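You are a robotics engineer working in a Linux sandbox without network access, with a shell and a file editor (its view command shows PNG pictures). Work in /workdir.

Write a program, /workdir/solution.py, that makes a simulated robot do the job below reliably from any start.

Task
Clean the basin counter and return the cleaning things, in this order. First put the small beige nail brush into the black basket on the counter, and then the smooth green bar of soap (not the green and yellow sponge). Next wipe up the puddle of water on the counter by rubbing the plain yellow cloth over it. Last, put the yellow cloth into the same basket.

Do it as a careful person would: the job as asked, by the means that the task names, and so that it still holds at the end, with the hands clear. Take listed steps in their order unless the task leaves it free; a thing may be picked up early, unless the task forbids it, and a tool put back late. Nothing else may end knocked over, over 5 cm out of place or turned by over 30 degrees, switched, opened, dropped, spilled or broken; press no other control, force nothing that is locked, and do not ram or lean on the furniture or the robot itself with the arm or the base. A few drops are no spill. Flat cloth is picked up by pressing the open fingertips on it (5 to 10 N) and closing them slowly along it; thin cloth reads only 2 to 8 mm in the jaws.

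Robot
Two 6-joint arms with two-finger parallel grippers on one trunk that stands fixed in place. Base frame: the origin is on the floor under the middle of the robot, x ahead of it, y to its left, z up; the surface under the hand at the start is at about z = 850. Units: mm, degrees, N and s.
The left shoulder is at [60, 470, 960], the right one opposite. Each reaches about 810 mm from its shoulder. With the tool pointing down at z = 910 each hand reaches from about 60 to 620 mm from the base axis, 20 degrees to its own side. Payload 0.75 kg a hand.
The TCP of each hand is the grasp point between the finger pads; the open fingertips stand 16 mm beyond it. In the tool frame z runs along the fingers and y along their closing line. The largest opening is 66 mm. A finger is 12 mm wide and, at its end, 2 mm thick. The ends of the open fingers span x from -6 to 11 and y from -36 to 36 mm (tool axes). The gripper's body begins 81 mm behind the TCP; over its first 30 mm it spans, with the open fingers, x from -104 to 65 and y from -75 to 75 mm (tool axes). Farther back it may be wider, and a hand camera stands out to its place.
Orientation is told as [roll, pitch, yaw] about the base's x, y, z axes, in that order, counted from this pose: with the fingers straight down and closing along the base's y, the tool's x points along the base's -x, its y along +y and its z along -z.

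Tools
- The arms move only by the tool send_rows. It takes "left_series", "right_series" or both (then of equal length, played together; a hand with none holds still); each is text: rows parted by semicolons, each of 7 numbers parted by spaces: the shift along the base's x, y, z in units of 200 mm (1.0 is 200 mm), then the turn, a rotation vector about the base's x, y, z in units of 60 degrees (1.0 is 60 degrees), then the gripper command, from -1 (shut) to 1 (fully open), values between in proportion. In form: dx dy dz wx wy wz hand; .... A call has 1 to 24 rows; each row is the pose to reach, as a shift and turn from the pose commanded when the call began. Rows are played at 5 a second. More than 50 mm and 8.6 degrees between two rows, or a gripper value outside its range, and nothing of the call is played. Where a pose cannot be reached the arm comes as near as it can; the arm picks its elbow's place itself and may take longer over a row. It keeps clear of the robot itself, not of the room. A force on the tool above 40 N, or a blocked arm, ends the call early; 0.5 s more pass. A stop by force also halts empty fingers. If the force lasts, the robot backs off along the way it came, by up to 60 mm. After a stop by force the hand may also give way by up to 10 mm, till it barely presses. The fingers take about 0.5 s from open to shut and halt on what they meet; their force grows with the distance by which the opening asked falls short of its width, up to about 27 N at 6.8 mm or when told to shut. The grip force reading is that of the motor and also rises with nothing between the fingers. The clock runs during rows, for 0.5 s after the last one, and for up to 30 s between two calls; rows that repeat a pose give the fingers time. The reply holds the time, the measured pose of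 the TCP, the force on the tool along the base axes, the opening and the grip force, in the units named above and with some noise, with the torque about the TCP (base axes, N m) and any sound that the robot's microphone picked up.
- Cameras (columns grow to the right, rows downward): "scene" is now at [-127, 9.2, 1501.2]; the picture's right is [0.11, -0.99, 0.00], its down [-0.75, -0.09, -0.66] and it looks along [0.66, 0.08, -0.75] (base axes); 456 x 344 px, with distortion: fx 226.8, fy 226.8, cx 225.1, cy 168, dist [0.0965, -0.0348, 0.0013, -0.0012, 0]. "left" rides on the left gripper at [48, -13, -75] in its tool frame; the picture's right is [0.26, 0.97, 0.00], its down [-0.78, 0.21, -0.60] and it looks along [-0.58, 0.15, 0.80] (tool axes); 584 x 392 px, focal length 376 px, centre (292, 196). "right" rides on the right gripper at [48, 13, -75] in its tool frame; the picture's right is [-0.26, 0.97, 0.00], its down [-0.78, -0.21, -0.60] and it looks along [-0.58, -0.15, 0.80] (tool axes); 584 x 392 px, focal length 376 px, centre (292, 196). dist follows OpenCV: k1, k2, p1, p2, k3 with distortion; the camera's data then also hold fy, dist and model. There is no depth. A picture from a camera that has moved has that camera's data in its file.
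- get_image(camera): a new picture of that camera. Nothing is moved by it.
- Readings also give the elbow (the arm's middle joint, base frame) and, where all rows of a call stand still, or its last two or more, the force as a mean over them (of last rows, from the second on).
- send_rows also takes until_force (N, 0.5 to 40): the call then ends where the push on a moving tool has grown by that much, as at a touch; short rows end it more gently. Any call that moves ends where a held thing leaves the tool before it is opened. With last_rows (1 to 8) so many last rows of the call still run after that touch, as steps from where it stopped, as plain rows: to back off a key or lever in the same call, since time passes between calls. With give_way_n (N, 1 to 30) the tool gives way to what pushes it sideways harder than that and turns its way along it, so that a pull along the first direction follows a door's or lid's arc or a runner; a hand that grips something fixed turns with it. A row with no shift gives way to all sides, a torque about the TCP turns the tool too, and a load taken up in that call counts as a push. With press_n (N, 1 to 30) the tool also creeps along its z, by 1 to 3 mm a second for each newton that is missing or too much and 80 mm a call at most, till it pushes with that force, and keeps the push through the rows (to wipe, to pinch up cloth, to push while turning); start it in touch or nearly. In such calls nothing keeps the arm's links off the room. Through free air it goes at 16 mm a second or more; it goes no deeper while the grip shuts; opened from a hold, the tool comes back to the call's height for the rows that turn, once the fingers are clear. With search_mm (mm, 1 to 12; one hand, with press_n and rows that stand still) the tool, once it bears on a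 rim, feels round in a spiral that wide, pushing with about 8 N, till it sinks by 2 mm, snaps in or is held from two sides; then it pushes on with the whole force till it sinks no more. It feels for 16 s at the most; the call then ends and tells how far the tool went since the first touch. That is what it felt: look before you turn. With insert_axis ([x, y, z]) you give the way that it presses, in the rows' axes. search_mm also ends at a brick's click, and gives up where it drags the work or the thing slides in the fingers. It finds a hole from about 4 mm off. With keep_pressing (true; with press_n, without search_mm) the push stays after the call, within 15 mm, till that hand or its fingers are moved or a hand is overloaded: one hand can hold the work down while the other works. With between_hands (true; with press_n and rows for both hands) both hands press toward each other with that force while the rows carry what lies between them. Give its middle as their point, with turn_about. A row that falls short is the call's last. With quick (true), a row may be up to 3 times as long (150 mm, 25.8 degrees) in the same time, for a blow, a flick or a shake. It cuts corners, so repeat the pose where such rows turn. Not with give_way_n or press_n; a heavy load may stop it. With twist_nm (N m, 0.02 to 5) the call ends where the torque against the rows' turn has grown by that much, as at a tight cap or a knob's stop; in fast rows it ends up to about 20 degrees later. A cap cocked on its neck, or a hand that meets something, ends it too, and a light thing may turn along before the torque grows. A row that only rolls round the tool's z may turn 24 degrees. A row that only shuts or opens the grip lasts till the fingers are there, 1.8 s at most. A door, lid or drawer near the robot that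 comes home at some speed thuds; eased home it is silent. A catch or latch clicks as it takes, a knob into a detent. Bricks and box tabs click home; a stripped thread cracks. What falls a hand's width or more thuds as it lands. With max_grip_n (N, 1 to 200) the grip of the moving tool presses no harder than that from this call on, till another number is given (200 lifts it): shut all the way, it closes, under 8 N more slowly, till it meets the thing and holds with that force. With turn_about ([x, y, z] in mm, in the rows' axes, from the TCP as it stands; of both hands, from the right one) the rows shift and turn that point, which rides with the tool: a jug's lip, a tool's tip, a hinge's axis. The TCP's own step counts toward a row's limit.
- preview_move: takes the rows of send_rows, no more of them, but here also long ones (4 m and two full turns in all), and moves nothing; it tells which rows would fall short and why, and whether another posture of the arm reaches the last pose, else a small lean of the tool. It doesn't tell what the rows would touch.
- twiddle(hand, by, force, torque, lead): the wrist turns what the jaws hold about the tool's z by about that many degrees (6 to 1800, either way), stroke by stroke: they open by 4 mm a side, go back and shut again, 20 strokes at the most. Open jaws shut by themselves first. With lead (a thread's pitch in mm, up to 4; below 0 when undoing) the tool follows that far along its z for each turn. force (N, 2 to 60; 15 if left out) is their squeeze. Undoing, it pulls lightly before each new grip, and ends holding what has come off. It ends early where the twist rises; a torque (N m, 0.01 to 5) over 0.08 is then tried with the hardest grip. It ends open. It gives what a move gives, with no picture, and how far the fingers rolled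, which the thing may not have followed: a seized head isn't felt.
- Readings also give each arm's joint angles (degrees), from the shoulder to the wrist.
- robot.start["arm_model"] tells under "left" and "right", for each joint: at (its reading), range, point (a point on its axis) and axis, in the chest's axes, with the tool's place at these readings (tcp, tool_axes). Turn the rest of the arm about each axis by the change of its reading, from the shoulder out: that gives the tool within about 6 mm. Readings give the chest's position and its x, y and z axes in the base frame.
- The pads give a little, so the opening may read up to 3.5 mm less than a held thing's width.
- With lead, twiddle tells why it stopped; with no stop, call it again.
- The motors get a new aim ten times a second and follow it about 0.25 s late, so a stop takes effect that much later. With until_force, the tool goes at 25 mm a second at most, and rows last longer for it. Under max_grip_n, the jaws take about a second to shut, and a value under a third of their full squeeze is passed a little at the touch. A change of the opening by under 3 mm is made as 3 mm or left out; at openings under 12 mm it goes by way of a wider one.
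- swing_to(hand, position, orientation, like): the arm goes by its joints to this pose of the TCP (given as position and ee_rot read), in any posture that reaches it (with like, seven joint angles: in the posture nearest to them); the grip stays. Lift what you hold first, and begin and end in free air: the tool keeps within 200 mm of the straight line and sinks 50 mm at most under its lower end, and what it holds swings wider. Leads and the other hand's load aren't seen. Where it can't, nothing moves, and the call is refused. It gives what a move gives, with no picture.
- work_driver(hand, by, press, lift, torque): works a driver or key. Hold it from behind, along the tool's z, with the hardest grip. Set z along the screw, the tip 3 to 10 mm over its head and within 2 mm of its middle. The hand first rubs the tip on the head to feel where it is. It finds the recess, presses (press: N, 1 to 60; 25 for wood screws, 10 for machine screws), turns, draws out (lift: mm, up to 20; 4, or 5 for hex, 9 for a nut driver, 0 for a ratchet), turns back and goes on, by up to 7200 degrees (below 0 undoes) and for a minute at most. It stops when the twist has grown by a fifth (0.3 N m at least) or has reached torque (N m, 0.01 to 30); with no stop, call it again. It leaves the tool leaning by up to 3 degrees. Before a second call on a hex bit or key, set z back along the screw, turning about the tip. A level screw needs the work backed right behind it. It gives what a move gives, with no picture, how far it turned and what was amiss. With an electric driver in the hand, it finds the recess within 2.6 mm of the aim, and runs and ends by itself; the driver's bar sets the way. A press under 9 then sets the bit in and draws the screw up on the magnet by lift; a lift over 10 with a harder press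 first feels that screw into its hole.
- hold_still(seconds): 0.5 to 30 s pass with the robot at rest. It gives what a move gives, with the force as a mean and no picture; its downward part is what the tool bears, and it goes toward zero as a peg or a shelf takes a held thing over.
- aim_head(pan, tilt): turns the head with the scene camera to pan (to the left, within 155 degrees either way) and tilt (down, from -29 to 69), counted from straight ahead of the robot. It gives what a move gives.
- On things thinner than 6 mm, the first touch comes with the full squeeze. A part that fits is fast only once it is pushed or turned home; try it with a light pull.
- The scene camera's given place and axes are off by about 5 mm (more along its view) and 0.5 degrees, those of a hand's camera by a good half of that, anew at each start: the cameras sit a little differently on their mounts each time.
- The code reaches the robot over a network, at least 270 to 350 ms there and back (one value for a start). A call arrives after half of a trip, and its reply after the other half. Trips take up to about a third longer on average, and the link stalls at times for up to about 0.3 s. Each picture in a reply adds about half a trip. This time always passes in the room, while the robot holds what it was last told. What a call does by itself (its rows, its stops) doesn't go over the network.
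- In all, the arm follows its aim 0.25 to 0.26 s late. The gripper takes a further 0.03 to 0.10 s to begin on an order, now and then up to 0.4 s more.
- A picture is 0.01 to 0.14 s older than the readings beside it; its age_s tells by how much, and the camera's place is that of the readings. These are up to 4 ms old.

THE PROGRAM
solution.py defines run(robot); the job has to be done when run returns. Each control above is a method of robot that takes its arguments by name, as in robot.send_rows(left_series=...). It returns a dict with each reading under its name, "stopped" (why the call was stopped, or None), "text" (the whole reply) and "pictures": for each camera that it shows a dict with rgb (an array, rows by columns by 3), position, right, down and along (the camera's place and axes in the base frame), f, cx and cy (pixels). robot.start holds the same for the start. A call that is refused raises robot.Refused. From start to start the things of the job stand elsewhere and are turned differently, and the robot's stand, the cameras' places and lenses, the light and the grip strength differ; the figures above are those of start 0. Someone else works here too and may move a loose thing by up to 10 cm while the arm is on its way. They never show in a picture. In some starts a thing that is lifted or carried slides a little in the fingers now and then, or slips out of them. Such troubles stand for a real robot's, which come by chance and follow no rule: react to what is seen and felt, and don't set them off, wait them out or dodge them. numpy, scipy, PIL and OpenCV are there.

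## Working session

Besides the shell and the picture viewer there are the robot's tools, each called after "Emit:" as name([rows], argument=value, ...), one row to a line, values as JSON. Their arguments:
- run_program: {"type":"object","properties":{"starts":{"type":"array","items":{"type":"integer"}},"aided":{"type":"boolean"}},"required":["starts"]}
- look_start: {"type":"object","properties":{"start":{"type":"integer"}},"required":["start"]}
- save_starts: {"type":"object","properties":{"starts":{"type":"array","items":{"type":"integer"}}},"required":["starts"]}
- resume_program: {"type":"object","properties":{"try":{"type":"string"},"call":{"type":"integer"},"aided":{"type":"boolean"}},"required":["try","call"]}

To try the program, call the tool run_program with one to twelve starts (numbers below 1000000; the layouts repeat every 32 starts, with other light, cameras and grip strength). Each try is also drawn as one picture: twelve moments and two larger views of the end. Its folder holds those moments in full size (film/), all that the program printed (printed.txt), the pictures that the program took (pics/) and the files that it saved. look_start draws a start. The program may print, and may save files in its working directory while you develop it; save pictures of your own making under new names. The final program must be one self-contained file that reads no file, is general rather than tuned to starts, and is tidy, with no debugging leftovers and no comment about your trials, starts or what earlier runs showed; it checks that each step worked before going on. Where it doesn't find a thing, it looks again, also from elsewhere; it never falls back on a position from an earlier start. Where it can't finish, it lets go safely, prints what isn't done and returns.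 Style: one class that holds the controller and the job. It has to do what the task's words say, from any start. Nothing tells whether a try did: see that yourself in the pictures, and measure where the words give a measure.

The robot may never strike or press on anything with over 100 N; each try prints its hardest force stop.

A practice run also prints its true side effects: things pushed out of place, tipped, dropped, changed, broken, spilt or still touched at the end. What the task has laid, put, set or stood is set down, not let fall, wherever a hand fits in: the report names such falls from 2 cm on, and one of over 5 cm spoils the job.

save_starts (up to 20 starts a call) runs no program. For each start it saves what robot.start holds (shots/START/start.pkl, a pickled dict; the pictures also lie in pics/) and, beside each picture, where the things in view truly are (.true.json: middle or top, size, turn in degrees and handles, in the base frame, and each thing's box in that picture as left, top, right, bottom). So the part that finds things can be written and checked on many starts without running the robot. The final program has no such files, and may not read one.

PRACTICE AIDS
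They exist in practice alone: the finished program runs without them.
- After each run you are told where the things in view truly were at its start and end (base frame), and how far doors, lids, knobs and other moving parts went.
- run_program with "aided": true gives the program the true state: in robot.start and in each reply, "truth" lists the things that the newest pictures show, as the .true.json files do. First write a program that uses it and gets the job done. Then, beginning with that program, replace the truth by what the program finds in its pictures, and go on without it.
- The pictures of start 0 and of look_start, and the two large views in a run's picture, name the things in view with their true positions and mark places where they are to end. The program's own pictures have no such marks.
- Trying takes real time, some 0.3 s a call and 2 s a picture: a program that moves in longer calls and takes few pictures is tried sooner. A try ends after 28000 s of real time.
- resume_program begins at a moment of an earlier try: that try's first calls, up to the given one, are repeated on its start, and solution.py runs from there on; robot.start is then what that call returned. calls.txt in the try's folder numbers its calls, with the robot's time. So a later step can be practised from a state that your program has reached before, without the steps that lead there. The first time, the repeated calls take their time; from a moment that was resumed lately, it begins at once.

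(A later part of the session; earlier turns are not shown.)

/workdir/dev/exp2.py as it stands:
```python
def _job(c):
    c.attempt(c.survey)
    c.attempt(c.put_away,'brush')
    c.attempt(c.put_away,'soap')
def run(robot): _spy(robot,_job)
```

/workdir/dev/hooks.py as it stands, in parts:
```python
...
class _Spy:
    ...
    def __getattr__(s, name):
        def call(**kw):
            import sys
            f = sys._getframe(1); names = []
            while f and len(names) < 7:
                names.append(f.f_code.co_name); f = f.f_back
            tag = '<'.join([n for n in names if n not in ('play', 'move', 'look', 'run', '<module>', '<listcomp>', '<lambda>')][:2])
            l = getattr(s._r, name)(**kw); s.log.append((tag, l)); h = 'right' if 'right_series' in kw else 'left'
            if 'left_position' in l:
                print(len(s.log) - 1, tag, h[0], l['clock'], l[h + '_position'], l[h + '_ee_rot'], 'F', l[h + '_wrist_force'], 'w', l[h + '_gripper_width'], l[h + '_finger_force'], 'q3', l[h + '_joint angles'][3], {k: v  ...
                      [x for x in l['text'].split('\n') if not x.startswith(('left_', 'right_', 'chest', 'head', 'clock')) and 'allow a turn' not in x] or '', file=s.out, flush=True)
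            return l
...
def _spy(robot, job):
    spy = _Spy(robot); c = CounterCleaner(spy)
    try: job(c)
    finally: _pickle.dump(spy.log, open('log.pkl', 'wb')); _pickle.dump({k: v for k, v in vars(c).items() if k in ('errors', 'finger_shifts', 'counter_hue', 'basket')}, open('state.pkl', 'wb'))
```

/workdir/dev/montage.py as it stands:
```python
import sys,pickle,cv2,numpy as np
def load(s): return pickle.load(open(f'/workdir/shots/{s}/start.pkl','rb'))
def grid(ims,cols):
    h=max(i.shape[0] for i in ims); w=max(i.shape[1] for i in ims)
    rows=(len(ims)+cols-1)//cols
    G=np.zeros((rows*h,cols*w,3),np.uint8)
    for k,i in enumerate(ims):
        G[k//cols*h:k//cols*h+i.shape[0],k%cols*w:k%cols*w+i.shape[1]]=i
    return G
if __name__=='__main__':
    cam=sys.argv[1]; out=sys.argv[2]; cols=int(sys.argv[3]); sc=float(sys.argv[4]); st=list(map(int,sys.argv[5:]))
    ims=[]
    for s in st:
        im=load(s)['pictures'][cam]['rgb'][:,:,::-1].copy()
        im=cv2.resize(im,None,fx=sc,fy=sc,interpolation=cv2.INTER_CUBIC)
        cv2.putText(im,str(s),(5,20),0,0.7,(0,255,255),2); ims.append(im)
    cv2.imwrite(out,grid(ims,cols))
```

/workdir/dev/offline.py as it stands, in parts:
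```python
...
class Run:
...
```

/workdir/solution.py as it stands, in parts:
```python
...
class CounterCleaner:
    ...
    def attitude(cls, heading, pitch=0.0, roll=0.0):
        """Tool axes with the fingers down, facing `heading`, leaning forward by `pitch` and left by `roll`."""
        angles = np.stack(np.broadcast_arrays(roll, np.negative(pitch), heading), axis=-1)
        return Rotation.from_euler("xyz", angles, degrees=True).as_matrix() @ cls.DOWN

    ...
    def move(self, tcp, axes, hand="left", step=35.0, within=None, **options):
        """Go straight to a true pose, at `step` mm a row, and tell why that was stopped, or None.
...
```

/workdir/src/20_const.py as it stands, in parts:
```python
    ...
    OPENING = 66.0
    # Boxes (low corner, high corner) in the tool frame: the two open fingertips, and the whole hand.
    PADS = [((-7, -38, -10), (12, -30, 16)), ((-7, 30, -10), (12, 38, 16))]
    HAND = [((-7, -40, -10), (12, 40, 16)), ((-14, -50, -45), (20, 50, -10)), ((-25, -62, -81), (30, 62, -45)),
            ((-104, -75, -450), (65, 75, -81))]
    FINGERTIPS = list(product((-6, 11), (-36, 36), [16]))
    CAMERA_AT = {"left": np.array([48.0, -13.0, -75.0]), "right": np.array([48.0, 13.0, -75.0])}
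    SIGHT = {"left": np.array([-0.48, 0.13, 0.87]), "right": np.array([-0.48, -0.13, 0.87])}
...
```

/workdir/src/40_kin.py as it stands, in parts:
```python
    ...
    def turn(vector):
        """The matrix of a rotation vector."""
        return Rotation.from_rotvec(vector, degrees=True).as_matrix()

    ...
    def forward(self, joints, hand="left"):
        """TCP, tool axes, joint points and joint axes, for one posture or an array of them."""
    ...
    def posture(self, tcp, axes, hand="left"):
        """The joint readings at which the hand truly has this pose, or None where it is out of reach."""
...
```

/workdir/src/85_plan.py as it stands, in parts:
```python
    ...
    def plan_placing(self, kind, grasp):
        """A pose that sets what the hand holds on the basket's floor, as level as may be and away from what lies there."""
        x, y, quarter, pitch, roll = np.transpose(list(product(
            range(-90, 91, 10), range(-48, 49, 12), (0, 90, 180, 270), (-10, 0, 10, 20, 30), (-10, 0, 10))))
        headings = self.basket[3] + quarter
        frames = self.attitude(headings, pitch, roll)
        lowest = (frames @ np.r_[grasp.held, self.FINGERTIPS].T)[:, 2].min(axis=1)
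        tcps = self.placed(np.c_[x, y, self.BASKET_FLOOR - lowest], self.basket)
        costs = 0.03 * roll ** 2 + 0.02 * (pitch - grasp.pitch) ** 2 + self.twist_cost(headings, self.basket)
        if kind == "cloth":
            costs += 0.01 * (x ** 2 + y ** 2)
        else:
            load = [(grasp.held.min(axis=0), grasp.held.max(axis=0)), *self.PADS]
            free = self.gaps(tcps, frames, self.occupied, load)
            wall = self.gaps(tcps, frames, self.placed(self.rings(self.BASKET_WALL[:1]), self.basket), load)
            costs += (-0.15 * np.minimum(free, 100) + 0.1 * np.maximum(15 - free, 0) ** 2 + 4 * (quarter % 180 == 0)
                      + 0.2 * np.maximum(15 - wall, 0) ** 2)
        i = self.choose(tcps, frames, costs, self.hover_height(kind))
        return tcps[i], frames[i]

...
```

View /workdir/dev/m1.png

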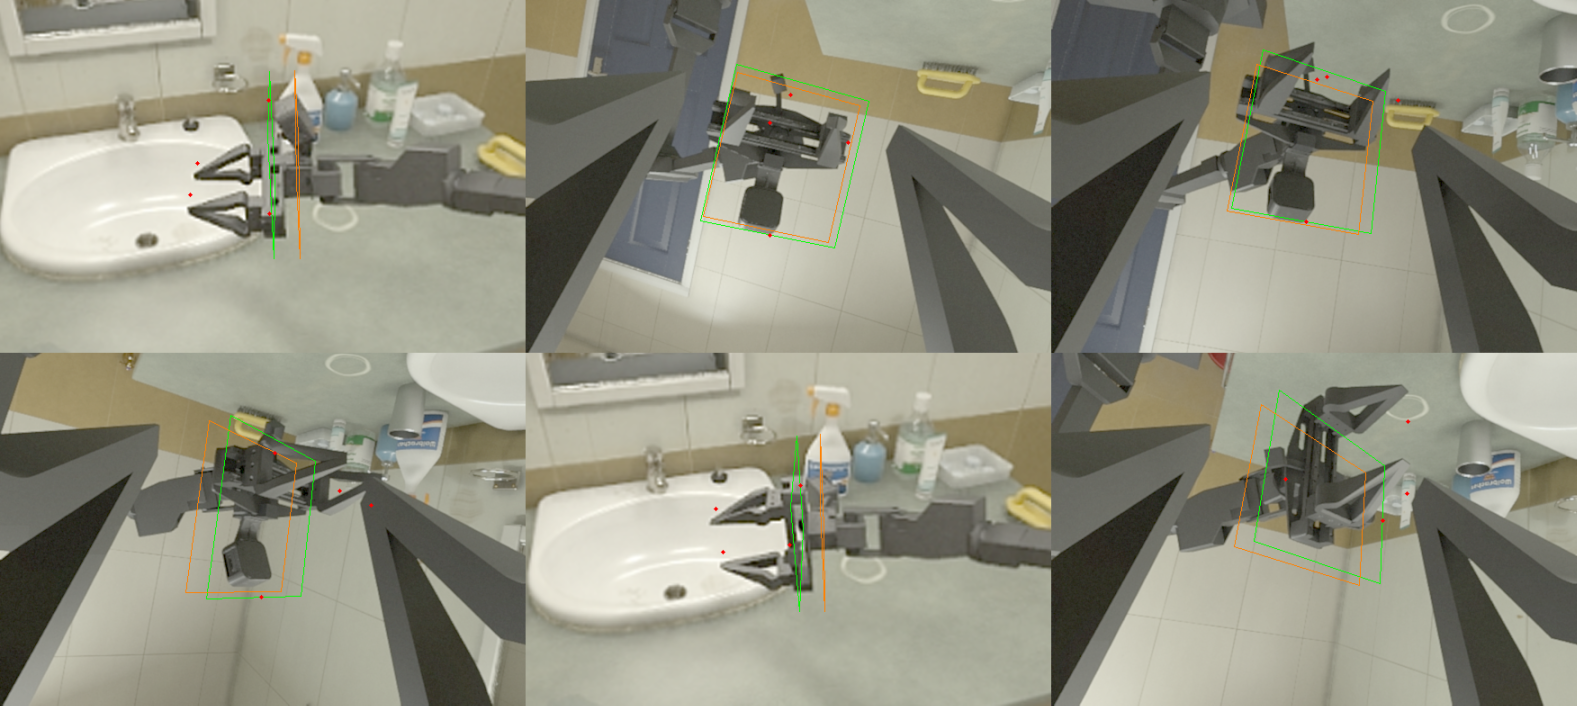

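```bash
cd /workdir && python - <<'EOF'
s=open('src/20_const.py').read()
a=s.index('    # Boxes (low'); b=s.index('    FINGERTIPS')
s=s[:a]+'''    # Boxes (low corner, high corner) in the tool frame: the two open fingertips, and the whole hand
    # (the fingers in three steps, the rail, the camera, and the block across from it).
    PADS = [((-7, -38, -10), (12, -30, 16)), ((-7, 30, -10), (12, 38, 16))]
    HAND = [((-10, -48, -12), (13, 48, 16)), ((-17, -60, -38), (19, 60, -12)), ((-25, -72, -66), (25, 72, -38)),
            ((-33, -76, -450), (33, 76, -66)), ((33, -28, -450), (68, 10, -64)), ((-106, -29, -450), (-33, 29, -81))]
'''+s[b:]
open('src/20_const.py','w').write(s)
s=open('src/85_plan.py').read()
s=s.replace("grasp.held.max(axis=0)), *self.PADS]","grasp.held.max(axis=0)), self.HAND[0]]")
open('src/85_plan.py','w').write(s)
EOF
python dev/t10.py | awk 'NR%3==2'; cat src/*.py dev/hooks.py dev/exp2.py > solution.py
```

```text
1 3.7  [5 20 -29] [21] | [60 12 37] [0 10 -3] [28] | [-5 -10 46] [165] | [-20 -48 40] [-10 -30 87] [19] | [0 0 -3] [40] 
4 2.6  [0 0 -41] [65] | [60 0 27] [0 0 20] [23] | [5 -20 -59] [200] | [30 -24 29] [0 -20 110] [20] | [0 -10 20] [40] 
7 3.7  [10 -10 26] [20] | [50 0 31] [0 -10 -13] [25] | [-5 -25 39] [200] | [-30 -0 39] [0 -10 -13] [26] | [0 0 77] [40] 
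10 3.7  [0 0 18] [47] | [60 12 27] [0 0 32] [23] | [-5 -10 33] [200] | [-20 -24 36] [10 0 -58] [24] | [0 0 32] [40] 
13 3.4  [20 5 -22] [19] | [50 12 41] [0 0 82] [22] | [-10 -30 16] [166] | [-30 -0 45] [0 -10 82] [26] | [0 0 -8] [40] 
16 2.5  [5 -30 76] [21] | [50 -24 38] [0 -20 94] [21] | [-5 -20 8] [200] | [-20 24 42] [-10 0 94] [24] | [10 -10 4] [21] 
19 3.9  [0 0 -50] [37] | [50 12 27] [0 0 72] [22] | [-10 -5 51] [163] | [-30 36 39] [0 10 72] [25] | [0 0 -18] [40] 
22 3.4  [0 0 14] [59] | [50 -12 27] [0 0 69] [22] | [5 0 -95] [200] | [-20 -24 30] [10 0 69] [23] | [0 -10 69] [27] 
25 3.3  [0 0 -80] [27] | [50 24 27] [0 0 -2] [24] | [10 -15 -80] [146] | [-30 12 41] [0 0 -2] [22] | [0 -10 -2] [27] 
28 3.7  [0 0 -98] [45] | [50 12 27] [0 0 89] [22] | [-5 -10 -9] [134] | [-20 12 39] [0 -30 -1] [25] | [0 0 -1] [40] 
31 3.3  [0 0 -104] [125] | [50 -24 27] [0 0 66] [24] | [-5 -5 56] [163] | [-10 48 41] [10 -30 66] [22] | [0 -10 66] [27] 
```

Emit:
run_program(starts=[0], aided=true)

```text
start 0: the program ran to its end; ended at 300 s after 149 calls; force stops 0; side effects: none; picture: runs/012_start0/film.png
truly, at the start (base frame, mm): nail brush middle [363.0, 419.0, 867.0], turned -179.0 degrees; bar of soap middle [643.0, 248.0, 865.0], turned -154.0 degrees; yellow duster middle [417.0, 268.0, 865.0], its own corners [[361.0, 261.0, 851.0], [428.0, 270.0, 851.0], [545.0, 247.0, 852.0], [392.0, 368.0, 852.0]], 42% lying open; cleaning basket middle [423.0, 671.0, 923.0], turned -20.0 degrees
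truly, at the end (base frame, mm): nail brush middle [459.0, 630.0, 871.0], turned -110.0 degrees; cleaning basket top [423.0, 671.0, 854.0], turned -20.0 degrees; bar of soap middle [412.0, 705.0, 869.0], turned -109.0 degrees; yellow duster middle [417.0, 268.0, 865.0], its own corners [[361.0, 261.0, 851.0], [428.0, 270.0, 851.0], [545.0, 247.0, 852.0], [392.0, 368.0, 852.0]], 42% lying open; cleaning basket middle [423.0, 671.0, 923.0], turned -20.0 degrees; checked cloth middle [302.0, 730.0, 871.0], its own corners [[401.0, 797.0, 867.0], [316.0, 608.0, 855.0], [288.0, 638.0, 858.0], [381.0, 813.0, 904.0]], 44% lying open
truly, parts that move: glass spray trigger turns from 0 (shut) to 20 (open) degrees: -0 at the start, -0 to -0 on the way, -0 at the end; top left drawer slides from 0 (shut) to 420 (open) mm: 0 at the start, 0 to 0 on the way, 0 at the end; fan switch turns from 8 (shut) to -8 (open) degrees: 8 at the start, 8 to 8 on the way, 8 at the end; mirror light switch turns from 8 (shut) to -8 (open) degrees: -8 at the start, -8 to -8 on the way, -8 at the end; room light switch turns from 8 (shut) to -8 (open) degrees: -8 at the start, -8 to -8 on the way, -8 at the end; basin tap turns from 0 (shut) to 90 (open) degrees: 0 at the start, 0 to 0 on the way, 0 at the end
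Mishap: the fingers met something beside the soap.
Mishap: the fingers met something beside the soap.
Mishap: the fingers met something beside the soap.
Mishap: the fingers met something beside the soap.
```

```bash
cd /workdir; sed -n '13,95p' runs/012_start0/moves.txt | sed 's/left_//g; s/np.float64//g; s/ q3 [0-9.]*//' | cut -c1-210
```

```text
22 go<find_basket l 36.0 [291.4, 138.9, 1117.8] [-0.5, -8.1, -54.0] F [-8.8, 13.4, -8.9] w 66.0 0.0   
25 go<inspect_basket l 42.2 [256.9, 569.1, 1192.0] [-0.3, 0.7, 38.7] F [-7.4, -3.4, -12.1] w 66.0 0.0   
   # 26 basket [(488, (0.76), [427.1, 669.6, 850.0, -20.2]), (264, (0.57), [493.8, 644.0, 850.0, 158.3]), (153, (0.37), [449.3, 696.5, 850.0, 125.1]), (199, (0.43), [441.3, 662.3, 850.0, 24.9])]
27 go<inspect_basket l 45.2 [305.1, 557.7, 1189.8] [-0.3, 1.7, 29.5] F [-10.9, -2.9, -12.2] w 66.0 0.1   
   # 28 basket [(573, (0.85), [426.6, 671.4, 850.0, 159.5]), (579, (0.85), [426.7, 671.6, 850.0, -20.5]), (201, (0.53), [476.9, 695.6, 850.0, 73.3]), (113, (0.29), [455.8, 661.6, 850.0, 41.0])]
30 go<look_at l 49.8 [261.8, 402.5, 1071.4] [-0.1, 6.8, -9.4] F [10.7, -3.5, 8.2] w 66.0 0.1   
   # 31 measure brush [368.9 419.4 850.  180.9] 1.0 271
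   # 31 chosen [368.9 419.4 873. ] [0. 0. 1.] room [44.] reach 427.0 cost 0.0
32 go<come_in l 53.1 [356.4, 419.9, 1047.8] [-0.2, 1.4, 1.4] F [-12.6, 1.4, -6.7] w 66.0 0.1   
33 go<come_in l 56.0 [366.6, 419.6, 926.8] [-0.2, 0.7, 2.0] F [2.7, -0.4, 7.1] w 66.0 0.0   
34 go<come_in l 57.7 [364.2, 419.5, 922.9] [-0.1, 1.3, 2.3] F [4.0, 0.9, 4.9] w 66.0 0.0   
35 go<come_in l 59.3 [360.6, 419.1, 920.5] [0.0, 1.8, 2.2] F [3.6, 0.5, 2.6] w 66.0 0.0   
36 go<come_in l 61.0 [359.8, 418.9, 920.6] [0.1, 2.0, 2.0] F [-3.2, 0.1, -0.4] w 66.0 0.1   
   # 37 measure brush [368.6 419.7 850.  181.5] 1.0 491
38 go<pick l 63.5 [363.1, 418.8, 912.8] [-0.3, 1.2, 2.0] F [2.5, -1.2, 7.6] w 66.0 0.1   
39 go<pick l 65.1 [362.7, 419.0, 908.4] [-0.3, 1.3, 2.0] F [3.0, -0.9, 7.3] w 66.0 0.2   
40 ease<pick l 67.9 [361.2, 419.5, 872.6] [-0.3, 1.3, 1.9] F [3.2, 0.1, 6.8] w 66.0 0.1 {'until_force': 10}  
   # 40 ease [-0.2 -0.1 -0.1] None
41 set_jaws<pick l 70.4 [360.9, 419.7, 872.2] [-0.3, 1.4, 1.9] F [-0.1, 0.1, 5.4] w 33.8 26.9   
42 go<back_out l 73.7 [362.2, 420.1, 1036.3] [0.3, 3.4, 1.7] F [-0.5, 1.0, -10.9] w 33.5 26.4   
43 go<back_out l 75.3 [361.0, 420.3, 1049.6] [-0.2, 1.5, 1.7] F [-0.8, -0.5, -10.8] w 33.5 26.6   
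   # 43 chosen [465.1 631.6 877. ] [ 0.  0. 69.] room [24.] reach 524.0 cost -12.2
44 go<set_in_basket l 80.4 [458.9, 624.8, 1055.7] [0.9, -0.2, 69.8] F [-17.8, -7.5, -10.4] w 33.5 27.0   
45 go<set_in_basket l 82.1 [459.6, 630.1, 1050.0] [1.0, 1.1, 70.4] F [-16.0, -6.0, -8.3] w 33.5 26.6   
   # 46 basket change 0 2522 4300
47 go<set_in_basket l 88.9 [460.8, 629.7, 926.7] [0.4, 0.9, 70.6] F [4.1, 2.9, 6.4] w 33.5 26.9 {'until_force': 25}  
48 ease<set_in_basket l 92.3 [458.6, 627.1, 876.3] [0.7, 1.6, 70.7] F [1.7, 2.4, 6.0] w 33.5 26.8 {'until_force': 10}  
   # 48 ease [-0.8 -0.7 -0.3] None
49 set_jaws<set_in_basket l 95.4 [458.8, 626.2, 876.2] [0.6, 1.8, 70.7] F [-1.8, -1.2, -0.7] w 66.0 0.1   
50 go<back_out l 98.7 [462.0, 628.3, 1031.1] [2.2, 3.0, 70.3] F [-2.6, -2.2, -10.2] w 66.0 0.0   
51 go<back_out l 100.3 [460.7, 628.4, 1048.7] [0.9, 2.1, 70.5] F [0.7, -0.3, -7.2] w 66.0 0.0   
52 go<inspect_basket l 103.2 [310.5, 559.9, 1198.9] [-2.3, 1.7, 29.5] F [-1.0, -2.1, -11.5] w 66.0 0.1   
   # 53 basket [(582, (0.89), [427.3, 671.2, 850.0, 159.2]), (583, (0.89), [427.4, 671.2, 850.0, -20.9]), (201, (0.55), [476.3, 695.4, 850.0, 73.5]), (125, (0.32), [456.4, 665.0, 850.0, 42.0])]
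55 go<look_at l 108.9 [503.1, 255.1, 1065.5] [-0.4, 0.6, -21.1] F [-9.7, 4.9, -2.8] w 66.0 0.0   
   # 56 measure soap [648.8 248.9 850.   26.9] 1.0 229
   # 56 chosen [644.  247.6 875.4] [ -5. -25.  27.] room [200.] reach 567.0 cost 7.7
57 go<come_in l 113.2 [560.9, 226.1, 1043.6] [-3.0, -24.0, 27.2] F [2.7, -1.9, 4.3] w 66.0 0.0   
58 go<come_in l 116.1 [615.2, 244.0, 925.6] [-5.4, -24.1, 28.0] F [5.0, -3.2, 6.0] w 66.0 0.0   
59 go<come_in l 117.7 [616.9, 245.1, 911.7] [-3.7, -23.4, 27.9] F [-23.9, 12.9, -3.4] w 66.0 0.1   
60 go<come_in l 119.4 [618.0, 244.6, 912.3] [-3.8, -23.6, 27.6] F [-20.1, 10.4, -4.2] w 66.0 0.0   
61 go<come_in l 121.1 [619.3, 243.4, 915.5] [-4.2, -23.9, 27.9] F [1.8, -0.1, 1.0] w 66.0 0.1   
   # 62 measure soap [648.8 249.4 850.   26.8] 1.0 403
63 go<pick l 123.5 [623.1, 243.5, 916.1] [-5.3, -24.2, 28.3] F [3.3, -2.6, 5.1] w 66.0 0.1   
64 go<pick l 125.3 [624.3, 246.1, 905.5] [-4.7, -23.7, 27.7] F [-7.9, 4.6, 2.3] w 66.0 0.1   
65 ease<pick l 127.2 [624.6, 248.8, 888.2] [-3.4, -22.9, 27.3] F [-1.7, 1.8, -4.0] w 66.0 0.1 {'until_force': 10} stopped in row 5 (left hand): the force on the tool changed by as much as was asked; the command
   # 65 ease [-14.   -1.2  15.4] stopped in row 5 (left hand): the force on the tool changed by as much as was asked; the commanded pose now lies on the row's line, as far along as the tool got
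66 ease<pick l 128.8 [625.9, 248.6, 889.2] [-3.7, -23.3, 27.3] F [4.7, -1.9, 0.2] w 66.0 0.0 {'until_force': 10} stopped in row 4 (left hand): the force on the tool changed by as much as was asked; the commande
   # 66 ease [-12.7  -1.4  16.5] stopped in row 4 (left hand): the force on the tool changed by as much as was asked; the commanded pose now lies on the row's line, as far along as the tool got
   # 66 MISHAP the fingers met something beside the soap
67 set_jaws<let_go l 130.7 [625.8, 248.6, 889.0] [-3.6, -23.2, 27.3] F [3.9, -2.3, 0.3] w 66.0 0.0   
68 go<back_out l 133.9 [559.9, 226.7, 1033.2] [-2.0, -22.4, 27.0] F [-4.2, 3.2, -9.6] w 66.0 0.0   
69 go<back_out l 135.6 [556.7, 226.7, 1049.4] [-3.4, -23.0, 27.1] F [12.6, -8.1, 0.4] w 66.0 0.0   
71 go<look_at l 139.7 [506.2, 256.1, 1081.6] [-2.8, 0.8, -20.8] F [-28.2, 12.1, -16.1] w 66.0 0.0   
   # 72 measure soap [649.4 248.8 850.   26.4] 1.0 225
   # 72 chosen [644.5 247.5 875.4] [ -5. -25.  26.] room [200.] reach 567.0 cost 7.6
73 go<come_in l 144.0 [562.1, 227.8, 1029.0] [-2.0, -23.1, 26.2] F [26.1, -15.1, 8.7] w 66.0 0.0   
74 go<come_in l 146.8 [613.7, 243.6, 939.2] [-6.6, -25.1, 27.9] F [6.6, -4.7, 6.7] w 66.0 0.0   
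75 go<come_in l 148.7 [616.7, 245.6, 912.2] [-4.1, -23.1, 27.5] F [-26.4, 12.6, -3.4] w 66.0 0.1   
76 go<come_in l 150.3 [618.7, 245.3, 916.6] [-4.1, -23.4, 27.3] F [-20.6, 11.5, -1.8] w 66.0 0.0   
   # 77 measure soap [648.9 249.5 850.   26.7] 1.0 399
78 go<pick l 152.8 [624.0, 244.0, 909.7] [-4.9, -24.0, 27.4] F [-4.5, 1.2, 4.6] w 66.0 0.1   
79 go<pick l 154.4 [624.9, 245.9, 904.6] [-4.6, -24.0, 27.5] F [-11.9, 6.4, 1.2] w 66.0 0.0   
80 go<pick l 156.1 [624.9, 246.2, 904.3] [-4.5, -24.0, 27.6] F [1.1, -0.6, 1.9] w 66.0 0.0   
81 go<pick l 157.8 [623.2, 247.1, 902.1] [-3.8, -23.7, 27.0] F [-1.1, 1.2, 0.9] w 66.0 0.1   
82 ease<pick l 159.4 [623.4, 248.2, 898.9] [-3.6, -23.6, 27.0] F [9.4, -4.1, 1.5] w 66.0 0.1 {'until_force': 10} stopped in row 4 (left hand): the force on the tool changed by as much as was asked; the commande
   # 82 ease [-15.3  -2.   26.2] stopped in row 4 (left hand): the force on the tool changed by as much as was asked; the commanded pose now lies on the row's line, as far along as the tool got
83 ease<pick l 161.1 [624.9, 247.7, 899.5] [-4.0, -23.8, 27.1] F [6.0, -3.0, 0.2] w 66.0 0.1 {'until_force': 10} stopped in row 4 (left hand): the force on the tool changed by as much as was asked; the commande
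   # 83 ease [-13.8  -2.5  26.8] stopped in row 4 (left hand): the force on the tool changed by as much as was asked; the commanded pose now lies on the row's line, as far along as the tool got
   # 83 MISHAP the fingers met something beside the soap
84 set_jaws<let_go l 162.9 [624.9, 247.7, 899.5] [-3.9, -23.8, 27.0] F [0.7, 0.2, -0.8] w 66.0 0.1   
85 go<back_out l 166.2 [562.8, 227.0, 1030.8] [-2.1, -23.1, 26.5] F [-1.2, 1.8, -9.1] w 66.0 0.0   
86 go<back_out l 167.8 [558.4, 227.4, 1054.7] [-4.5, -24.1, 27.0] F [16.8, -10.9, 4.1] w 66.0 0.0   
88 go<look_at l 171.9 [505.5, 255.5, 1079.3] [-2.3, 0.6, -20.5] F [-15.2, 5.6, -8.3] w 66.0 0.1   
   # 89 measure soap [649.3 248.9 850.   26.1] 1.0 226
   # 89 chosen [644.5 247.7 875.4] [ -5. -25.  26.] room [200.] reach 566.0 cost 7.6
90 go<come_in l 176.2 [561.5, 229.8, 1029.5] [-2.1, -22.6, 25.5] F [27.1, -15.4, 8.8] w 66.0 0.1   
91 go<come_in l 179.1 [614.4, 242.3, 938.5] [-6.3, -24.7, 28.0] F [1.5, -1.5, 5.0] w 66.0 0.0   
92 go<come_in l 180.9 [615.3, 246.4, 913.2] [-4.1, -23.7, 27.1] F [-17.5, 8.1, -0.3] w 66.0 0.1   
93 go<come_in l 182.7 [620.1, 244.6, 916.8] [-4.2, -24.0, 27.1] F [-24.1, 12.1, -3.5] w 66.0 0.1   
94 go<come_in l 184.3 [619.4, 243.8, 915.9] [-4.3, -23.5, 26.7] F [11.1, -6.0, 4.3] w 66.0 0.0   
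   # 95 measure soap [648.9 249.  850.   26.7] 1.0 404
96 go<pick l 186.8 [622.9, 244.9, 912.3] [-4.9, -24.1, 27.3] F [5.8, -4.1, 6.4] w 66.0 0.1   
97 go<pick l 188.5 [623.2, 247.1, 901.4] [-4.1, -23.4, 26.9] F [-19.9, 10.2, -1.7] w 66.0 0.0   
```

```bash
cd /workdir && sed -i "s/l = getattr(s._r, name)(\*\*kw); s.log.append((tag, l));/l = getattr(s._r, name)(**kw); l['kw'] = kw; s.log.append((tag, l));/; s/l\['stopped'\] or '',/(l['stopped'] or '')[:90],/" dev/hooks.py && cat > dev/exp4.py <<'EOF'
def _job(c):
    rng=np.random.default_rng(1)
    for P,R in (([560,226,1050.],c.attitude(27,25,-5)),([370,400,1050.],c.attitude(0,0)),([560,350,1050.],c.attitude(-70,5,20))):
        P=np.array(P); c.move(P,R)
        for d in (60,15,15,15,15,-15,-15,-15,15,15,4,4,4): 
            P=P+d*R[:,2]; c.move(P,R,step=8)
        for k in range(10):
            P=P+rng.normal(0,1,3)*[7,7,3]+[0,0,2]; c.move(P,R,step=8)
def run(robot): _spy(robot,_job)
EOF
cat src/*.py dev/hooks.py dev/exp4.py > solution.py
```

```text
(no output)
```

Emit:
run_program(starts=[0,5,16], aided=true)

```text
start 0: the program ran to its end; ended at 144 s after 72 calls; force stops 0; side effects: none; picture: runs/013_start0/film.png
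truly, at the start (base frame, mm): nail brush middle [363.0, 419.0, 867.0], turned -179.0 degrees; bar of soap middle [643.0, 248.0, 865.0], turned -154.0 degrees; yellow duster middle [417.0, 268.0, 865.0], its own corners [[361.0, 261.0, 851.0], [428.0, 270.0, 851.0], [545.0, 247.0, 852.0], [392.0, 368.0, 852.0]], 42% lying open; cleaning basket middle [423.0, 671.0, 923.0], turned -20.0 degrees
truly, at the end (base frame, mm): nail brush middle [363.0, 419.0, 867.0], turned -179.0 degrees; bar of soap middle [643.0, 248.0, 865.0], turned -154.0 degrees; yellow duster middle [417.0, 268.0, 865.0], its own corners [[361.0, 261.0, 851.0], [428.0, 270.0, 851.0], [545.0, 247.0, 852.0], [392.0, 368.0, 852.0]], 42% lying open; cleaning basket middle [423.0, 671.0, 923.0], turned -20.0 degrees; sponge middle [580.0, 370.0, 866.0]; red bath mug middle [864.0, 349.0, 908.0], turned 150.0 degrees; glass spray middle [870.0, 530.0, 985.0], turned -70.0 degrees; glass spray trigger middle [857.0, 564.0, 1075.0], turned to -0.0 degrees (shut 0.0, open 20.0); top left drawer middle [474.0, 553.0, 666.0], slid to 0.0 (shut 0.0, open 420.0); mirror light switch middle [985.0, 350.0, 1106.0], turned to -8.0 degrees (shut 8.0, open -8.0); room light switch middle [985.0, 393.0, 1106.0], turned to -8.0 degrees (shut 8.0, open -8.0); fan switch middle [985.0, 308.0, 1106.0], turned to 8.0 degrees (shut 8.0, open -8.0)
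truly, parts that move: fan switch turns from 8 (shut) to -8 (open) degrees: 8 at the start, 8 to 8 on the way, 8 at the end; mirror light switch turns from 8 (shut) to -8 (open) degrees: -8 at the start, -8 to -8 on the way, -8 at the end; glass spray trigger turns from 0 (shut) to 20 (open) degrees: -0 at the start, -0 to -0 on the way, -0 at the end; room light switch turns from 8 (shut) to -8 (open) degrees: -8 at the start, -8 to -8 on the way, -8 at the end; top left drawer slides from 0 (shut) to 420 (open) mm: 0 at the start, 0 to 0 on the way, 0 at the end; basin tap turns from 0 (shut) to 90 (open) degrees: 0 at the start, 0 to 0 on the way, 0 at the end

start 5: the program ran to its end; ended at 146 s after 72 calls; force stops 0; side effects: none; picture: runs/013_start5/film.png
truly, at the start (base frame, mm): nail brush middle [369.0, 449.0, 867.0], turned 102.0 degrees; bar of soap middle [701.0, 291.0, 865.0], turned -43.0 degrees; yellow duster middle [467.0, 318.0, 865.0], its own corners [[411.0, 311.0, 851.0], [478.0, 320.0, 851.0], [595.0, 297.0, 852.0], [442.0, 418.0, 852.0]], 42% lying open; cleaning basket middle [470.0, 763.0, 923.0], turned 177.0 degrees
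truly, at the end (base frame, mm): nail brush middle [369.0, 449.0, 867.0], turned 102.0 degrees; bar of soap middle [701.0, 291.0, 865.0], turned -43.0 degrees; yellow duster middle [467.0, 318.0, 865.0], its own corners [[411.0, 311.0, 851.0], [478.0, 320.0, 851.0], [595.0, 297.0, 852.0], [442.0, 418.0, 852.0]], 42% lying open; cleaning basket middle [470.0, 763.0, 923.0], turned 177.0 degrees; sponge middle [630.0, 420.0, 866.0]; red bath mug middle [914.0, 399.0, 908.0], turned 150.0 degrees; top left drawer middle [524.0, 603.0, 666.0], slid to 0.0 (shut 0.0, open 420.0); glass spray middle [920.0, 580.0, 985.0], turned -70.0 degrees; checked cloth middle [603.0, 743.0, 871.0], its own corners [[528.0, 650.0, 868.0], [552.0, 855.0, 855.0], [588.0, 835.0, 858.0], [553.0, 640.0, 904.0]], 44% lying open
truly, parts that move: top left drawer slides from 0 (shut) to 420 (open) mm: 0 at the start, 0 to 0 on the way, 0 at the end

start 16: the program ran to its end; ended at 145 s after 72 calls; force stops 0; side effects: none; picture: runs/013_start16/film.png
truly, at the start (base frame, mm): nail brush middle [420.0, 554.0, 867.0], turned -104.0 degrees; bar of soap middle [672.0, 289.0, 865.0], turned -172.0 degrees; yellow duster middle [417.0, 318.0, 865.0], its own corners [[361.0, 311.0, 851.0], [428.0, 320.0, 851.0], [545.0, 297.0, 852.0], [392.0, 418.0, 852.0]], 42% lying open; cleaning basket middle [490.0, 763.0, 923.0], turned -176.0 degrees
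truly, at the end (base frame, mm): nail brush middle [420.0, 554.0, 867.0], turned -104.0 degrees; bar of soap middle [672.0, 289.0, 865.0], turned -172.0 degrees; yellow duster middle [417.0, 318.0, 865.0], its own corners [[361.0, 311.0, 851.0], [428.0, 320.0, 851.0], [545.0, 297.0, 852.0], [392.0, 418.0, 852.0]], 42% lying open; cleaning basket middle [490.0, 763.0, 923.0], turned -176.0 degrees; sponge middle [580.0, 420.0, 866.0]; red bath mug middle [864.0, 399.0, 908.0], turned 150.0 degrees; glass spray middle [870.0, 580.0, 985.0], turned -70.0 degrees; top left drawer middle [474.0, 603.0, 666.0], slid to 0.0 (shut 0.0, open 420.0); checked cloth middle [625.0, 758.0, 871.0], its own corners [[561.0, 657.0, 867.0], [561.0, 864.0, 855.0], [599.0, 848.0, 859.0], [586.0, 650.0, 904.0]], 43% lying open; fan switch middle [985.0, 358.0, 1106.0], turned to 8.0 degrees (shut 8.0, open -8.0); mirror light switch middle [985.0, 400.0, 1106.0], turned to -8.0 degrees (shut 8.0, open -8.0); room light switch middle [985.0, 443.0, 1106.0], turned to -8.0 degrees (shut 8.0, open -8.0)
truly, parts that move: basin tap turns from 0 (shut) to 90 (open) degrees: 0 at the start, 0 to 0 on the way, 0 at the end; fan switch turns from 8 (shut) to -8 (open) degrees: 8 at the start, 8 to 8 on the way, 8 at the end; mirror light switch turns from 8 (shut) to -8 (open) degrees: -8 at the start, -8 to -8 on the way, -8 at the end; top left drawer slides from 0 (shut) to 420 (open) mm: 0 at the start, 0 to 0 on the way, 0 at the end; room light switch turns from 8 (shut) to -8 (open) degrees: -8 at the start, -8 to -8 on the way, -8 at the end
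```

```bash
cd /workdir && cat > dev/fr2.py <<'EOF'
import sys; sys.path.insert(0,'/workdir/dev')
from offline import *
from scipy.spatial.transform import Rotation as Ro
np.set_printoptions(precision=2,suppress=True,linewidth=200)
def data(d):
    r=Run(d); c=r.c; c.errors*=0; s=r.L[0][1]; q=np.array(s['left_joint angles'])[c.JOINTS]; P,R=c.forward(q)[:2]; out=[]
    for t,l in r.L[1:]:
        if 'left_series' not in l.get('kw',{}): continue
        row=np.array(l['kw']['left_series'].split(';')[-1].split(),float); P=P+row[:3]*200; R=c.turn(row[3:6]*60)@R
        qc=c.posture(P,R); q=np.array(l['left_joint angles'])[c.JOINTS]; at,_,pts,piv=c.forward(q)
        tau=np.cross(piv,at-pts)@l['left_wrist_force']/1000+piv@l['left_ft_torque']
        if qc is not None: out.append(np.array([qc,q,tau]))
    return np.array(out)
if __name__=='__main__':
  for n in (0,5,16):
    D=data(f'runs/013_start{n}'); e=D[:,0]-D[:,1]; dq=np.diff(D[:,1],axis=0); print('start',n)
    for j in range(6):
        A=np.c_[D[:,2,j],np.ones(len(D))]; k=np.linalg.lstsq(A,e[:,j],rcond=None)[0]
        up=dq[:,j]>.25; dn=dq[:,j]<-.25
        print(' j',j,'deg/Nm',k.round(2),'res',np.std(e[:,j]-A@k).round(2),'lag up',e[1:,j][up].mean().round(2),e[1:,j][up].std().round(2),'dn',e[1:,j][dn].mean().round(2),e[1:,j][dn].std().round(2),'tau',D[1:,2,j][up].mean().round(2),D[1:,2,j][dn].mean().round(2))
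    if n==0:
        for i in range(1,24): print((D[i,0]-D[i-1,0])[[0,1,2,4]],dq[i-1][[0,1,2,4]],e[i][[0,1,2,4]],D[i,2][[0,1,2,4]])
EOF
python dev/fr2.py
```

```text
start 0
 j 0 deg/Nm [-0.09  0.13] res 0.22 lag up 0.28 0.16 dn -0.02 0.21 tau -0.29 0.5
 j 1 deg/Nm [-0.16 -0.5 ] res 0.96 lag up 0.34 0.35 dn -1.95 0.51 tau -0.66 0.92
 j 2 deg/Nm [-0.07 -0.62] res 0.55 lag up -0.35 0.48 dn -0.97 0.48 tau -4.09 4.65
 j 3 deg/Nm [-0.31 -0.33] res 0.51 lag up -0.48 0.56 dn -0.5 0.54 tau 0.05 0.05
 j 4 deg/Nm [-0.01  0.03] res 0.52 lag up 0.17 0.51 dn -0.09 0.52 tau 0.76 -0.74
 j 5 deg/Nm [-1.51  0.32] res 0.48 lag up 0.42 0.43 dn 0.28 0.47 tau -0.01 0.0
[-2.29  4.11  2.34 -7.65] [-2.1  4.2  1.4 -7.6] [-0.29  0.25 -0.84  0.46] [ 0.91 -3.85 -3.92 -1.59]
[-0.69  1.34  1.05 -1.68] [-0.8  0.9  1.7 -2.1] [-0.18  0.7  -1.48  0.89] [ 0.45 -3.44 -3.46 -1.32]
[-0.33  1.66 -0.27 -1.23] [-0.3  1.8  0.  -1.1] [-0.21  0.56 -1.75  0.76] [-0.89  0.26  2.91  2.79]
[-0.53  1.42 -0.43 -1.61] [-0.5  1.5 -0.4 -1.4] [-0.24  0.47 -1.78  0.55] [-0.68  0.89  4.28  3.78]
[-0.49  1.44 -0.23 -1.61] [-0.5  1.4 -0.3 -1.6] [-0.23  0.52 -1.71  0.54] [-0.37  0.16  2.87  2.79]
[ 0.47 -1.47  0.39  1.26] [0.2 0.  0.1 0.5] [ 0.04 -0.95 -1.42  1.3 ] [ 0.29 -0.91 -3.47 -2.98]
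[ 0.77 -2.72 -0.21  2.58] [ 0.7 -1.5  0.   3. ] [ 0.11 -2.17 -1.63  0.88] [-0.5   4.16  2.39  0.02]
[ 0.51 -2.37 -0.71  1.29] [ 0.5 -2.1 -1.3  1.9] [ 0.11 -2.44 -1.04  0.26] [-0.89  5.21  3.72  0.75]
[-0.52  0.49  1.83 -2.68] [-0.3 -0.3  1.2 -2.6] [-0.11 -1.65 -0.41  0.19] [ 2.4  -2.13 -6.22 -4.55]
[-0.7   2.17  0.76 -1.67] [-0.6  0.   1.5 -2. ] [-0.21  0.52 -1.15  0.52] [ 0.41 -2.5  -1.67 -0.14]
[-0.2   2.92 -1.48  0.3 ] [-0.2  2.9 -0.8  0.1] [-0.2   0.54 -1.83  0.72] [-0.53  0.47  3.33  3.04]
[-0.09  0.4  -0.62 -0.25] [ 0.   0.8 -1.1  0.2] [-0.29  0.15 -1.35  0.27] [-0.99  3.27  7.38  5.06]
[-0.23 -0.04  0.63 -0.97] [-0.2  0.   0.  -0.5] [-0.33  0.11 -0.72 -0.2 ] [ 0.11 -1.1   0.34  1.04]
[-0.72 -0.24  0.37 -0.26] [-0.8  0.   0.7 -1. ] [-0.25 -0.13 -1.05  0.54] [ 1.07 -3.16 -4.44 -2.36]
[-0.1  -3.1   4.08 -0.79] [-0.2 -1.3  4.  -0.9] [-0.15 -1.94 -0.97  0.65] [ 2.44 -1.5  -6.92 -5.21]
[-0.07 -2.91  1.45 -0.2 ] [-0.1 -2.8  1.1  0.2] [-0.12 -2.05 -0.61  0.25] [ 1.15 -0.73 -5.82 -4.54]
[-0.09 -0.1  -0.4   0.27] [0. 0. 0. 0.] [-0.21 -2.15 -1.01  0.52] [ 1.08  3.13  0.08 -1.59]
[ 0.32 -0.97  1.07 -0.16] [ 0.  -1.2  0.9  0. ] [ 0.11 -1.92 -0.84  0.36] [ 1.2  -1.03 -6.61 -4.97]
[ 0.1   0.9  -1.32  0.53] [ 0.1  0.  -0.2 -0.1] [ 0.11 -1.02 -1.95  0.99] [-0.96  4.11  4.95  2.33]
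[ 0.4   0.08 -0.09  0.58] [ 0.5  0.  -0.3  0.7] [ 0.01 -0.94 -1.75  0.87] [-1.6   3.6   4.9   2.45]
[-0.95 -1.54  2.11 -0.65] [-0.6 -0.5  1.2 -0.2] [-0.33 -1.98 -0.84  0.42] [ 1.72 -1.15 -6.68 -4.96]
[ 2.11 -3.29  4.2  -0.67] [ 1.7 -3.3  3.9 -0.5] [ 0.07 -1.97 -0.54  0.25] [ 1.26 -1.06 -6.7  -4.84]
[ 0.35 -0.88  1.37 -0.34] [ 0.3 -0.8  1.2 -0.3] [ 0.12 -2.05 -0.36  0.21] [ 1.03 -1.13 -6.41 -4.56]
start 5
 j 0 deg/Nm [-0.05  0.03] res 0.22 lag up 0.16 0.18 dn -0.07 0.23 tau -0.12 0.26
 j 1 deg/Nm [-0.28 -0.31] res 1.0 lag up 0.4 0.31 dn -1.98 0.54 tau -0.24 1.17
 j 2 deg/Nm [-0.07 -0.74] res 0.39 lag up -0.51 0.35 dn -0.93 0.26 tau -2.81 3.39
 j 3 deg/Nm [-0.22 -0.17] res 0.6 lag up -0.08 0.56 dn -0.11 0.54 tau 0.24 0.07
 j 4 deg/Nm [0.01 0.17] res 0.36 lag up 0.31 0.36 dn 0.03 0.31 tau 0.45 -0.03
 j 5 deg/Nm [-1.25  0.06] res 0.55 lag up 0.13 0.5 dn -0.07 0.62 tau -0.01 0.02
start 16
 j 0 deg/Nm [-0.06  0.09] res 0.21 lag up 0.24 0.14 dn -0.06 0.22 tau 0.04 0.24
 j 1 deg/Nm [-0.14 -0.3 ] res 0.98 lag up 0.42 0.31 dn -1.66 0.66 tau -0.62 0.77
 j 2 deg/Nm [-0.08 -0.84] res 0.51 lag up -0.52 0.49 dn -1.19 0.44 tau -3.4 4.07
 j 3 deg/Nm [ 0.14 -0.31] res 0.52 lag up -0.28 0.54 dn -0.39 0.61 tau 0.16 -0.02
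 j 4 deg/Nm [-0.    0.16] res 0.5 lag up 0.24 0.4 dn -0.05 0.44 tau 0.79 -0.36
 j 5 deg/Nm [-5.11  0.32] res 0.51 lag up 0.54 0.48 dn 0.22 0.49 tau -0.01 0.01
```

```bash
cd /workdir && python - <<'EOF'
import sys; sys.path.insert(0,'/workdir/dev')
from fr2 import *
np.set_printoptions(precision=1,suppress=True,linewidth=220)
for n in (0,5):
    D=data(f'runs/013_start{n}'); e=D[:,0]-D[:,1]; dq=np.diff(D[:,1],axis=0)
    for j in (3,5): print('e',j,e[24:48,j]); print('dq ',dq[23:47,j])
    for j in (0,1,2,4): print('e',j,e[24:48,j]); print('dq ',dq[23:47,j])
    r=Run(f'runs/013_start{n}'); c=r.c
    W=lambda q:c.forward(q)[2][:,4]
    print('wrist err',(W(D[24:36,0])-W(D[24:36,1])).T)
    print('F',np.array([l['left_wrist_force'] for t,l in r.L[25:37]]).T)
EOF
```

```text
e 3 [ 0.  -0.2 -0.4 -0.3 -0.1 -0.2 -0.2 -0.3 -0.4 -0.2 -0.2 -0.3 -0.3 -0.4 -0.5 -0.3 -0.2 -0.1 -0.2 -0.3 -0.4 -0.4 -0.5 -0.3]
dq  [20.8 -1.1  0.1 -0.4 -0.1  0.3 -0.1  0.1  0.  -0.3  0.2  0.1  0.   0.   0.  -0.3  0.1  0.   0.2  0.   0.   0.   0.  -0.4]
e 5 [-0.2  0.1  0.4  0.2 -0.1  0.4  0.6  0.5  0.3 -0.1  0.1  0.6  0.6  0.4  0.6  0.   0.6  0.6  0.6  0.6  0.3  0.2  0.3  0.7]
dq  [-48.2  -0.6   0.    0.6   0.   -0.9   0.4   0.3   0.    0.3  -0.6  -0.3   0.5   0.1   0.4  -0.5   0.8   2.1   0.9   0.   -0.9  -0.9   0.8   1.2]
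e 0 [-0.2  0.1  0.4  0.3  0.1  0.1  0.1  0.3  0.3  0.1 -0.1  0.2  0.4  0.4  0.5 -0.1  0.4  0.2  0.3  0.3  0.1  0.2  0.4  0.5]
dq  [-17.2   0.1   0.1   0.4   0.   -0.2   0.   -0.1   0.1   0.2   0.   -0.4   0.    0.1   0.8  -0.6   0.9   2.    0.8   0.   -0.9  -1.    0.9   1.4]
e 1 [-0.9  0.6  0.6  0.6  0.4  0.6 -0.5 -0.9 -1.1 -0.4  0.8  0.8  0.8  0.7  0.9  0.5 -0.2 -0.3 -0.3 -0.3 -0.1 -1.1 -1.  -0.5]
dq  [-36.4   0.2   2.6   1.    1.1   1.    0.   -1.6  -1.3  -0.1   0.7   1.4   0.5   0.3   2.6   2.4   0.    0.    0.    0.    0.    0.   -0.1   0. ]
e 2 [-0.2  0.  -0.1  0.   0.1 -0.2 -1.2 -1.1 -0.9 -0.  -0.3 -0.4 -0.2 -0.1 -1.4 -1.  -0.8 -0.9 -1.  -1.  -1.  -0.3 -0.9 -1.2]
dq  [27.8 12.6  2.1  1.6  2.   2.1 -0.9 -3.2 -1.9  1.4  2.9  0.4  0.1  0.5 -2.2 -4.8  0.  -0.3 -0.6 -0.2 -0.7  0.6 -0.9 -1.1]
e 4 [ 0.5 -0.2 -0.  -0.4 -0.4  0.1  0.6  0.3  0.  -0.3 -0.   0.2 -0.1 -0.2  0.5  0.3  0.4  0.   0.1  0.   0.2  0.3  0.2  0.3]
dq  [ 24.8 -12.6  -3.8  -2.3  -3.3  -3.5   2.9   3.7   2.8  -2.6  -3.7  -0.7  -0.2  -1.1   0.1   2.1   0.2   0.6   0.    0.1   0.4   0.    1.3   0.2]
wrist err [[-4.5  2.2  2.   1.5  1.1  2.   1.  -1.8 -3.  -1.4  3.1  3.2]
 [ 2.2 -1.3 -2.5 -1.8 -0.7 -0.8 -1.1 -1.3 -0.9 -0.3 -0.2 -1.7]
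 [ 5.7 -3.3 -2.6 -3.1 -2.8 -2.3  8.7 10.4 10.3  2.3 -3.  -2.8]]
F [[ 13.6   2.4   0.2   2.8   2.8   2.3  -5.5  -0.4  -1.1  11.9   2.7   2.4]
 [ -3.3   0.6   0.8   0.1  -0.5  -1.9   1.6   0.    0.6  -2.3  -1.8  -0.7]
 [  5.5   7.7   4.9   6.7   7.1   7.3  -8.  -10.2 -10.7   3.7   8.    7.6]]
e 3 [ 0.1 -0.3 -0.3 -0.2  0.2  0.1 -0.2 -0.2 -0.2 -0.2 -0.1 -0.  -0.  -0.   0.1 -0.  -0.2 -0.4  0.   0.2  0.2  0.1 -0.1 -0.2]
dq  [21.  -1.2 -0.4  0.  -0.4  0.5  0.2 -0.3  0.   0.  -0.1  0.1  0.   0.  -0.1  0.2  0.1  0.  -0.6  0.2  0.2  0.2  0.  -0.1]
e 5 [-0.5 -0.2  0.1  0.1 -0.1  0.   0.4  0.3  0.2  0.2  0.1 -0.  -0.1 -0.3 -0.2  0.2  0.5  0.1  0.1 -0.  -0.7 -0.3  0.3  0.4]
dq  [-48.3  -0.6   0.1   0.3   0.1  -0.2  -0.2   0.3   0.    0.    0.1   0.    0.    0.    0.4  -1.4   2.    2.    0.8   0.   -0.6  -1.7   0.8   1.8]
e 0 [-0.1  0.1  0.3  0.2 -0.  -0.   0.1  0.1  0.1  0.1  0.  -0.   0.  -0.  -0.1  0.   0.4  0.2  0.2 -0.1 -0.4 -0.2  0.2  0.1]
dq  [-17.5   0.4   0.2   0.2   0.1  -0.1  -0.2   0.1   0.    0.    0.1   0.   -0.1   0.    0.8  -1.4   1.6   2.    1.    0.   -1.   -1.1   0.7   1.9]
e 1 [-1.   0.7  0.7  0.9  1.   0.8 -0.7 -1.  -1.  -0.3  1.   0.7  0.7  0.8  0.9  0.6  0.   0.   0.1  0.3  0.6 -0.3 -0.2  0.2]
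dq  [-36.2  -0.1   2.8   0.8   1.2   1.4   0.   -2.1  -1.2   0.    0.5   2.    0.1   0.1   2.9   2.2   0.    0.    0.    0.    0.    0.    0.    0. ]
e 2 [-0.2 -0.5 -0.2 -0.4 -0.3 -0.4 -1.1 -1.1 -0.8 -0.3 -0.5 -0.4  0.  -0.3 -1.1 -1.1 -0.8 -0.9 -1.  -0.9 -0.9 -0.3 -0.9 -0.8]
dq  [27.3 13.3  1.2  2.4  1.6  2.  -0.9 -2.8 -2.2  1.8  2.5  0.2  0.1  1.2 -3.2 -3.9 -0.2 -0.4 -0.6 -0.2 -0.8  0.8 -1.1 -1.2]
e 4 [ 0.4  0.1  0.   0.2 -0.2 -0.3  0.4  0.5  0.2 -0.2  0.1  0.2 -0.4 -0.1  0.4  0.4  0.4  0.3  0.5  0.5  0.3  0.1  0.3  0.4]
dq  [ 25.4 -13.4  -3.1  -3.2  -2.3  -3.3   2.1   3.5   3.3  -2.7  -3.6  -0.6  -0.2  -1.6   0.7   1.7   0.3   0.2   0.2   0.3   0.8  -0.2   0.9   0.4]
wrist err [[-5.2  3.3  2.6  3.5  3.6  3.  -0.1 -1.6 -2.7 -0.7  4.2  3. ]
 [ 1.8 -1.5 -2.3 -2.1 -0.8 -0.5 -0.7 -0.3  0.1 -0.5 -1.2 -0.6]
 [ 6.8 -1.  -3.  -3.4 -4.2 -2.6  9.2 10.7  9.7  3.3 -3.1 -2.1]]
F [[13.2  2.4 -0.1  0.7  0.4  0.3 -0.5  2.5  2.1  9.5  1.3 -3.4]
 [-4.6  0.8  0.5  0.5 -0.9 -2.1 -1.   0.2 -0.2 -1.7  0.7  0.3]
 [ 3.5  4.6  5.9  7.2  6.1  5.2 -8.3 -9.5 -9.5  3.2  6.9  3.7]]
```

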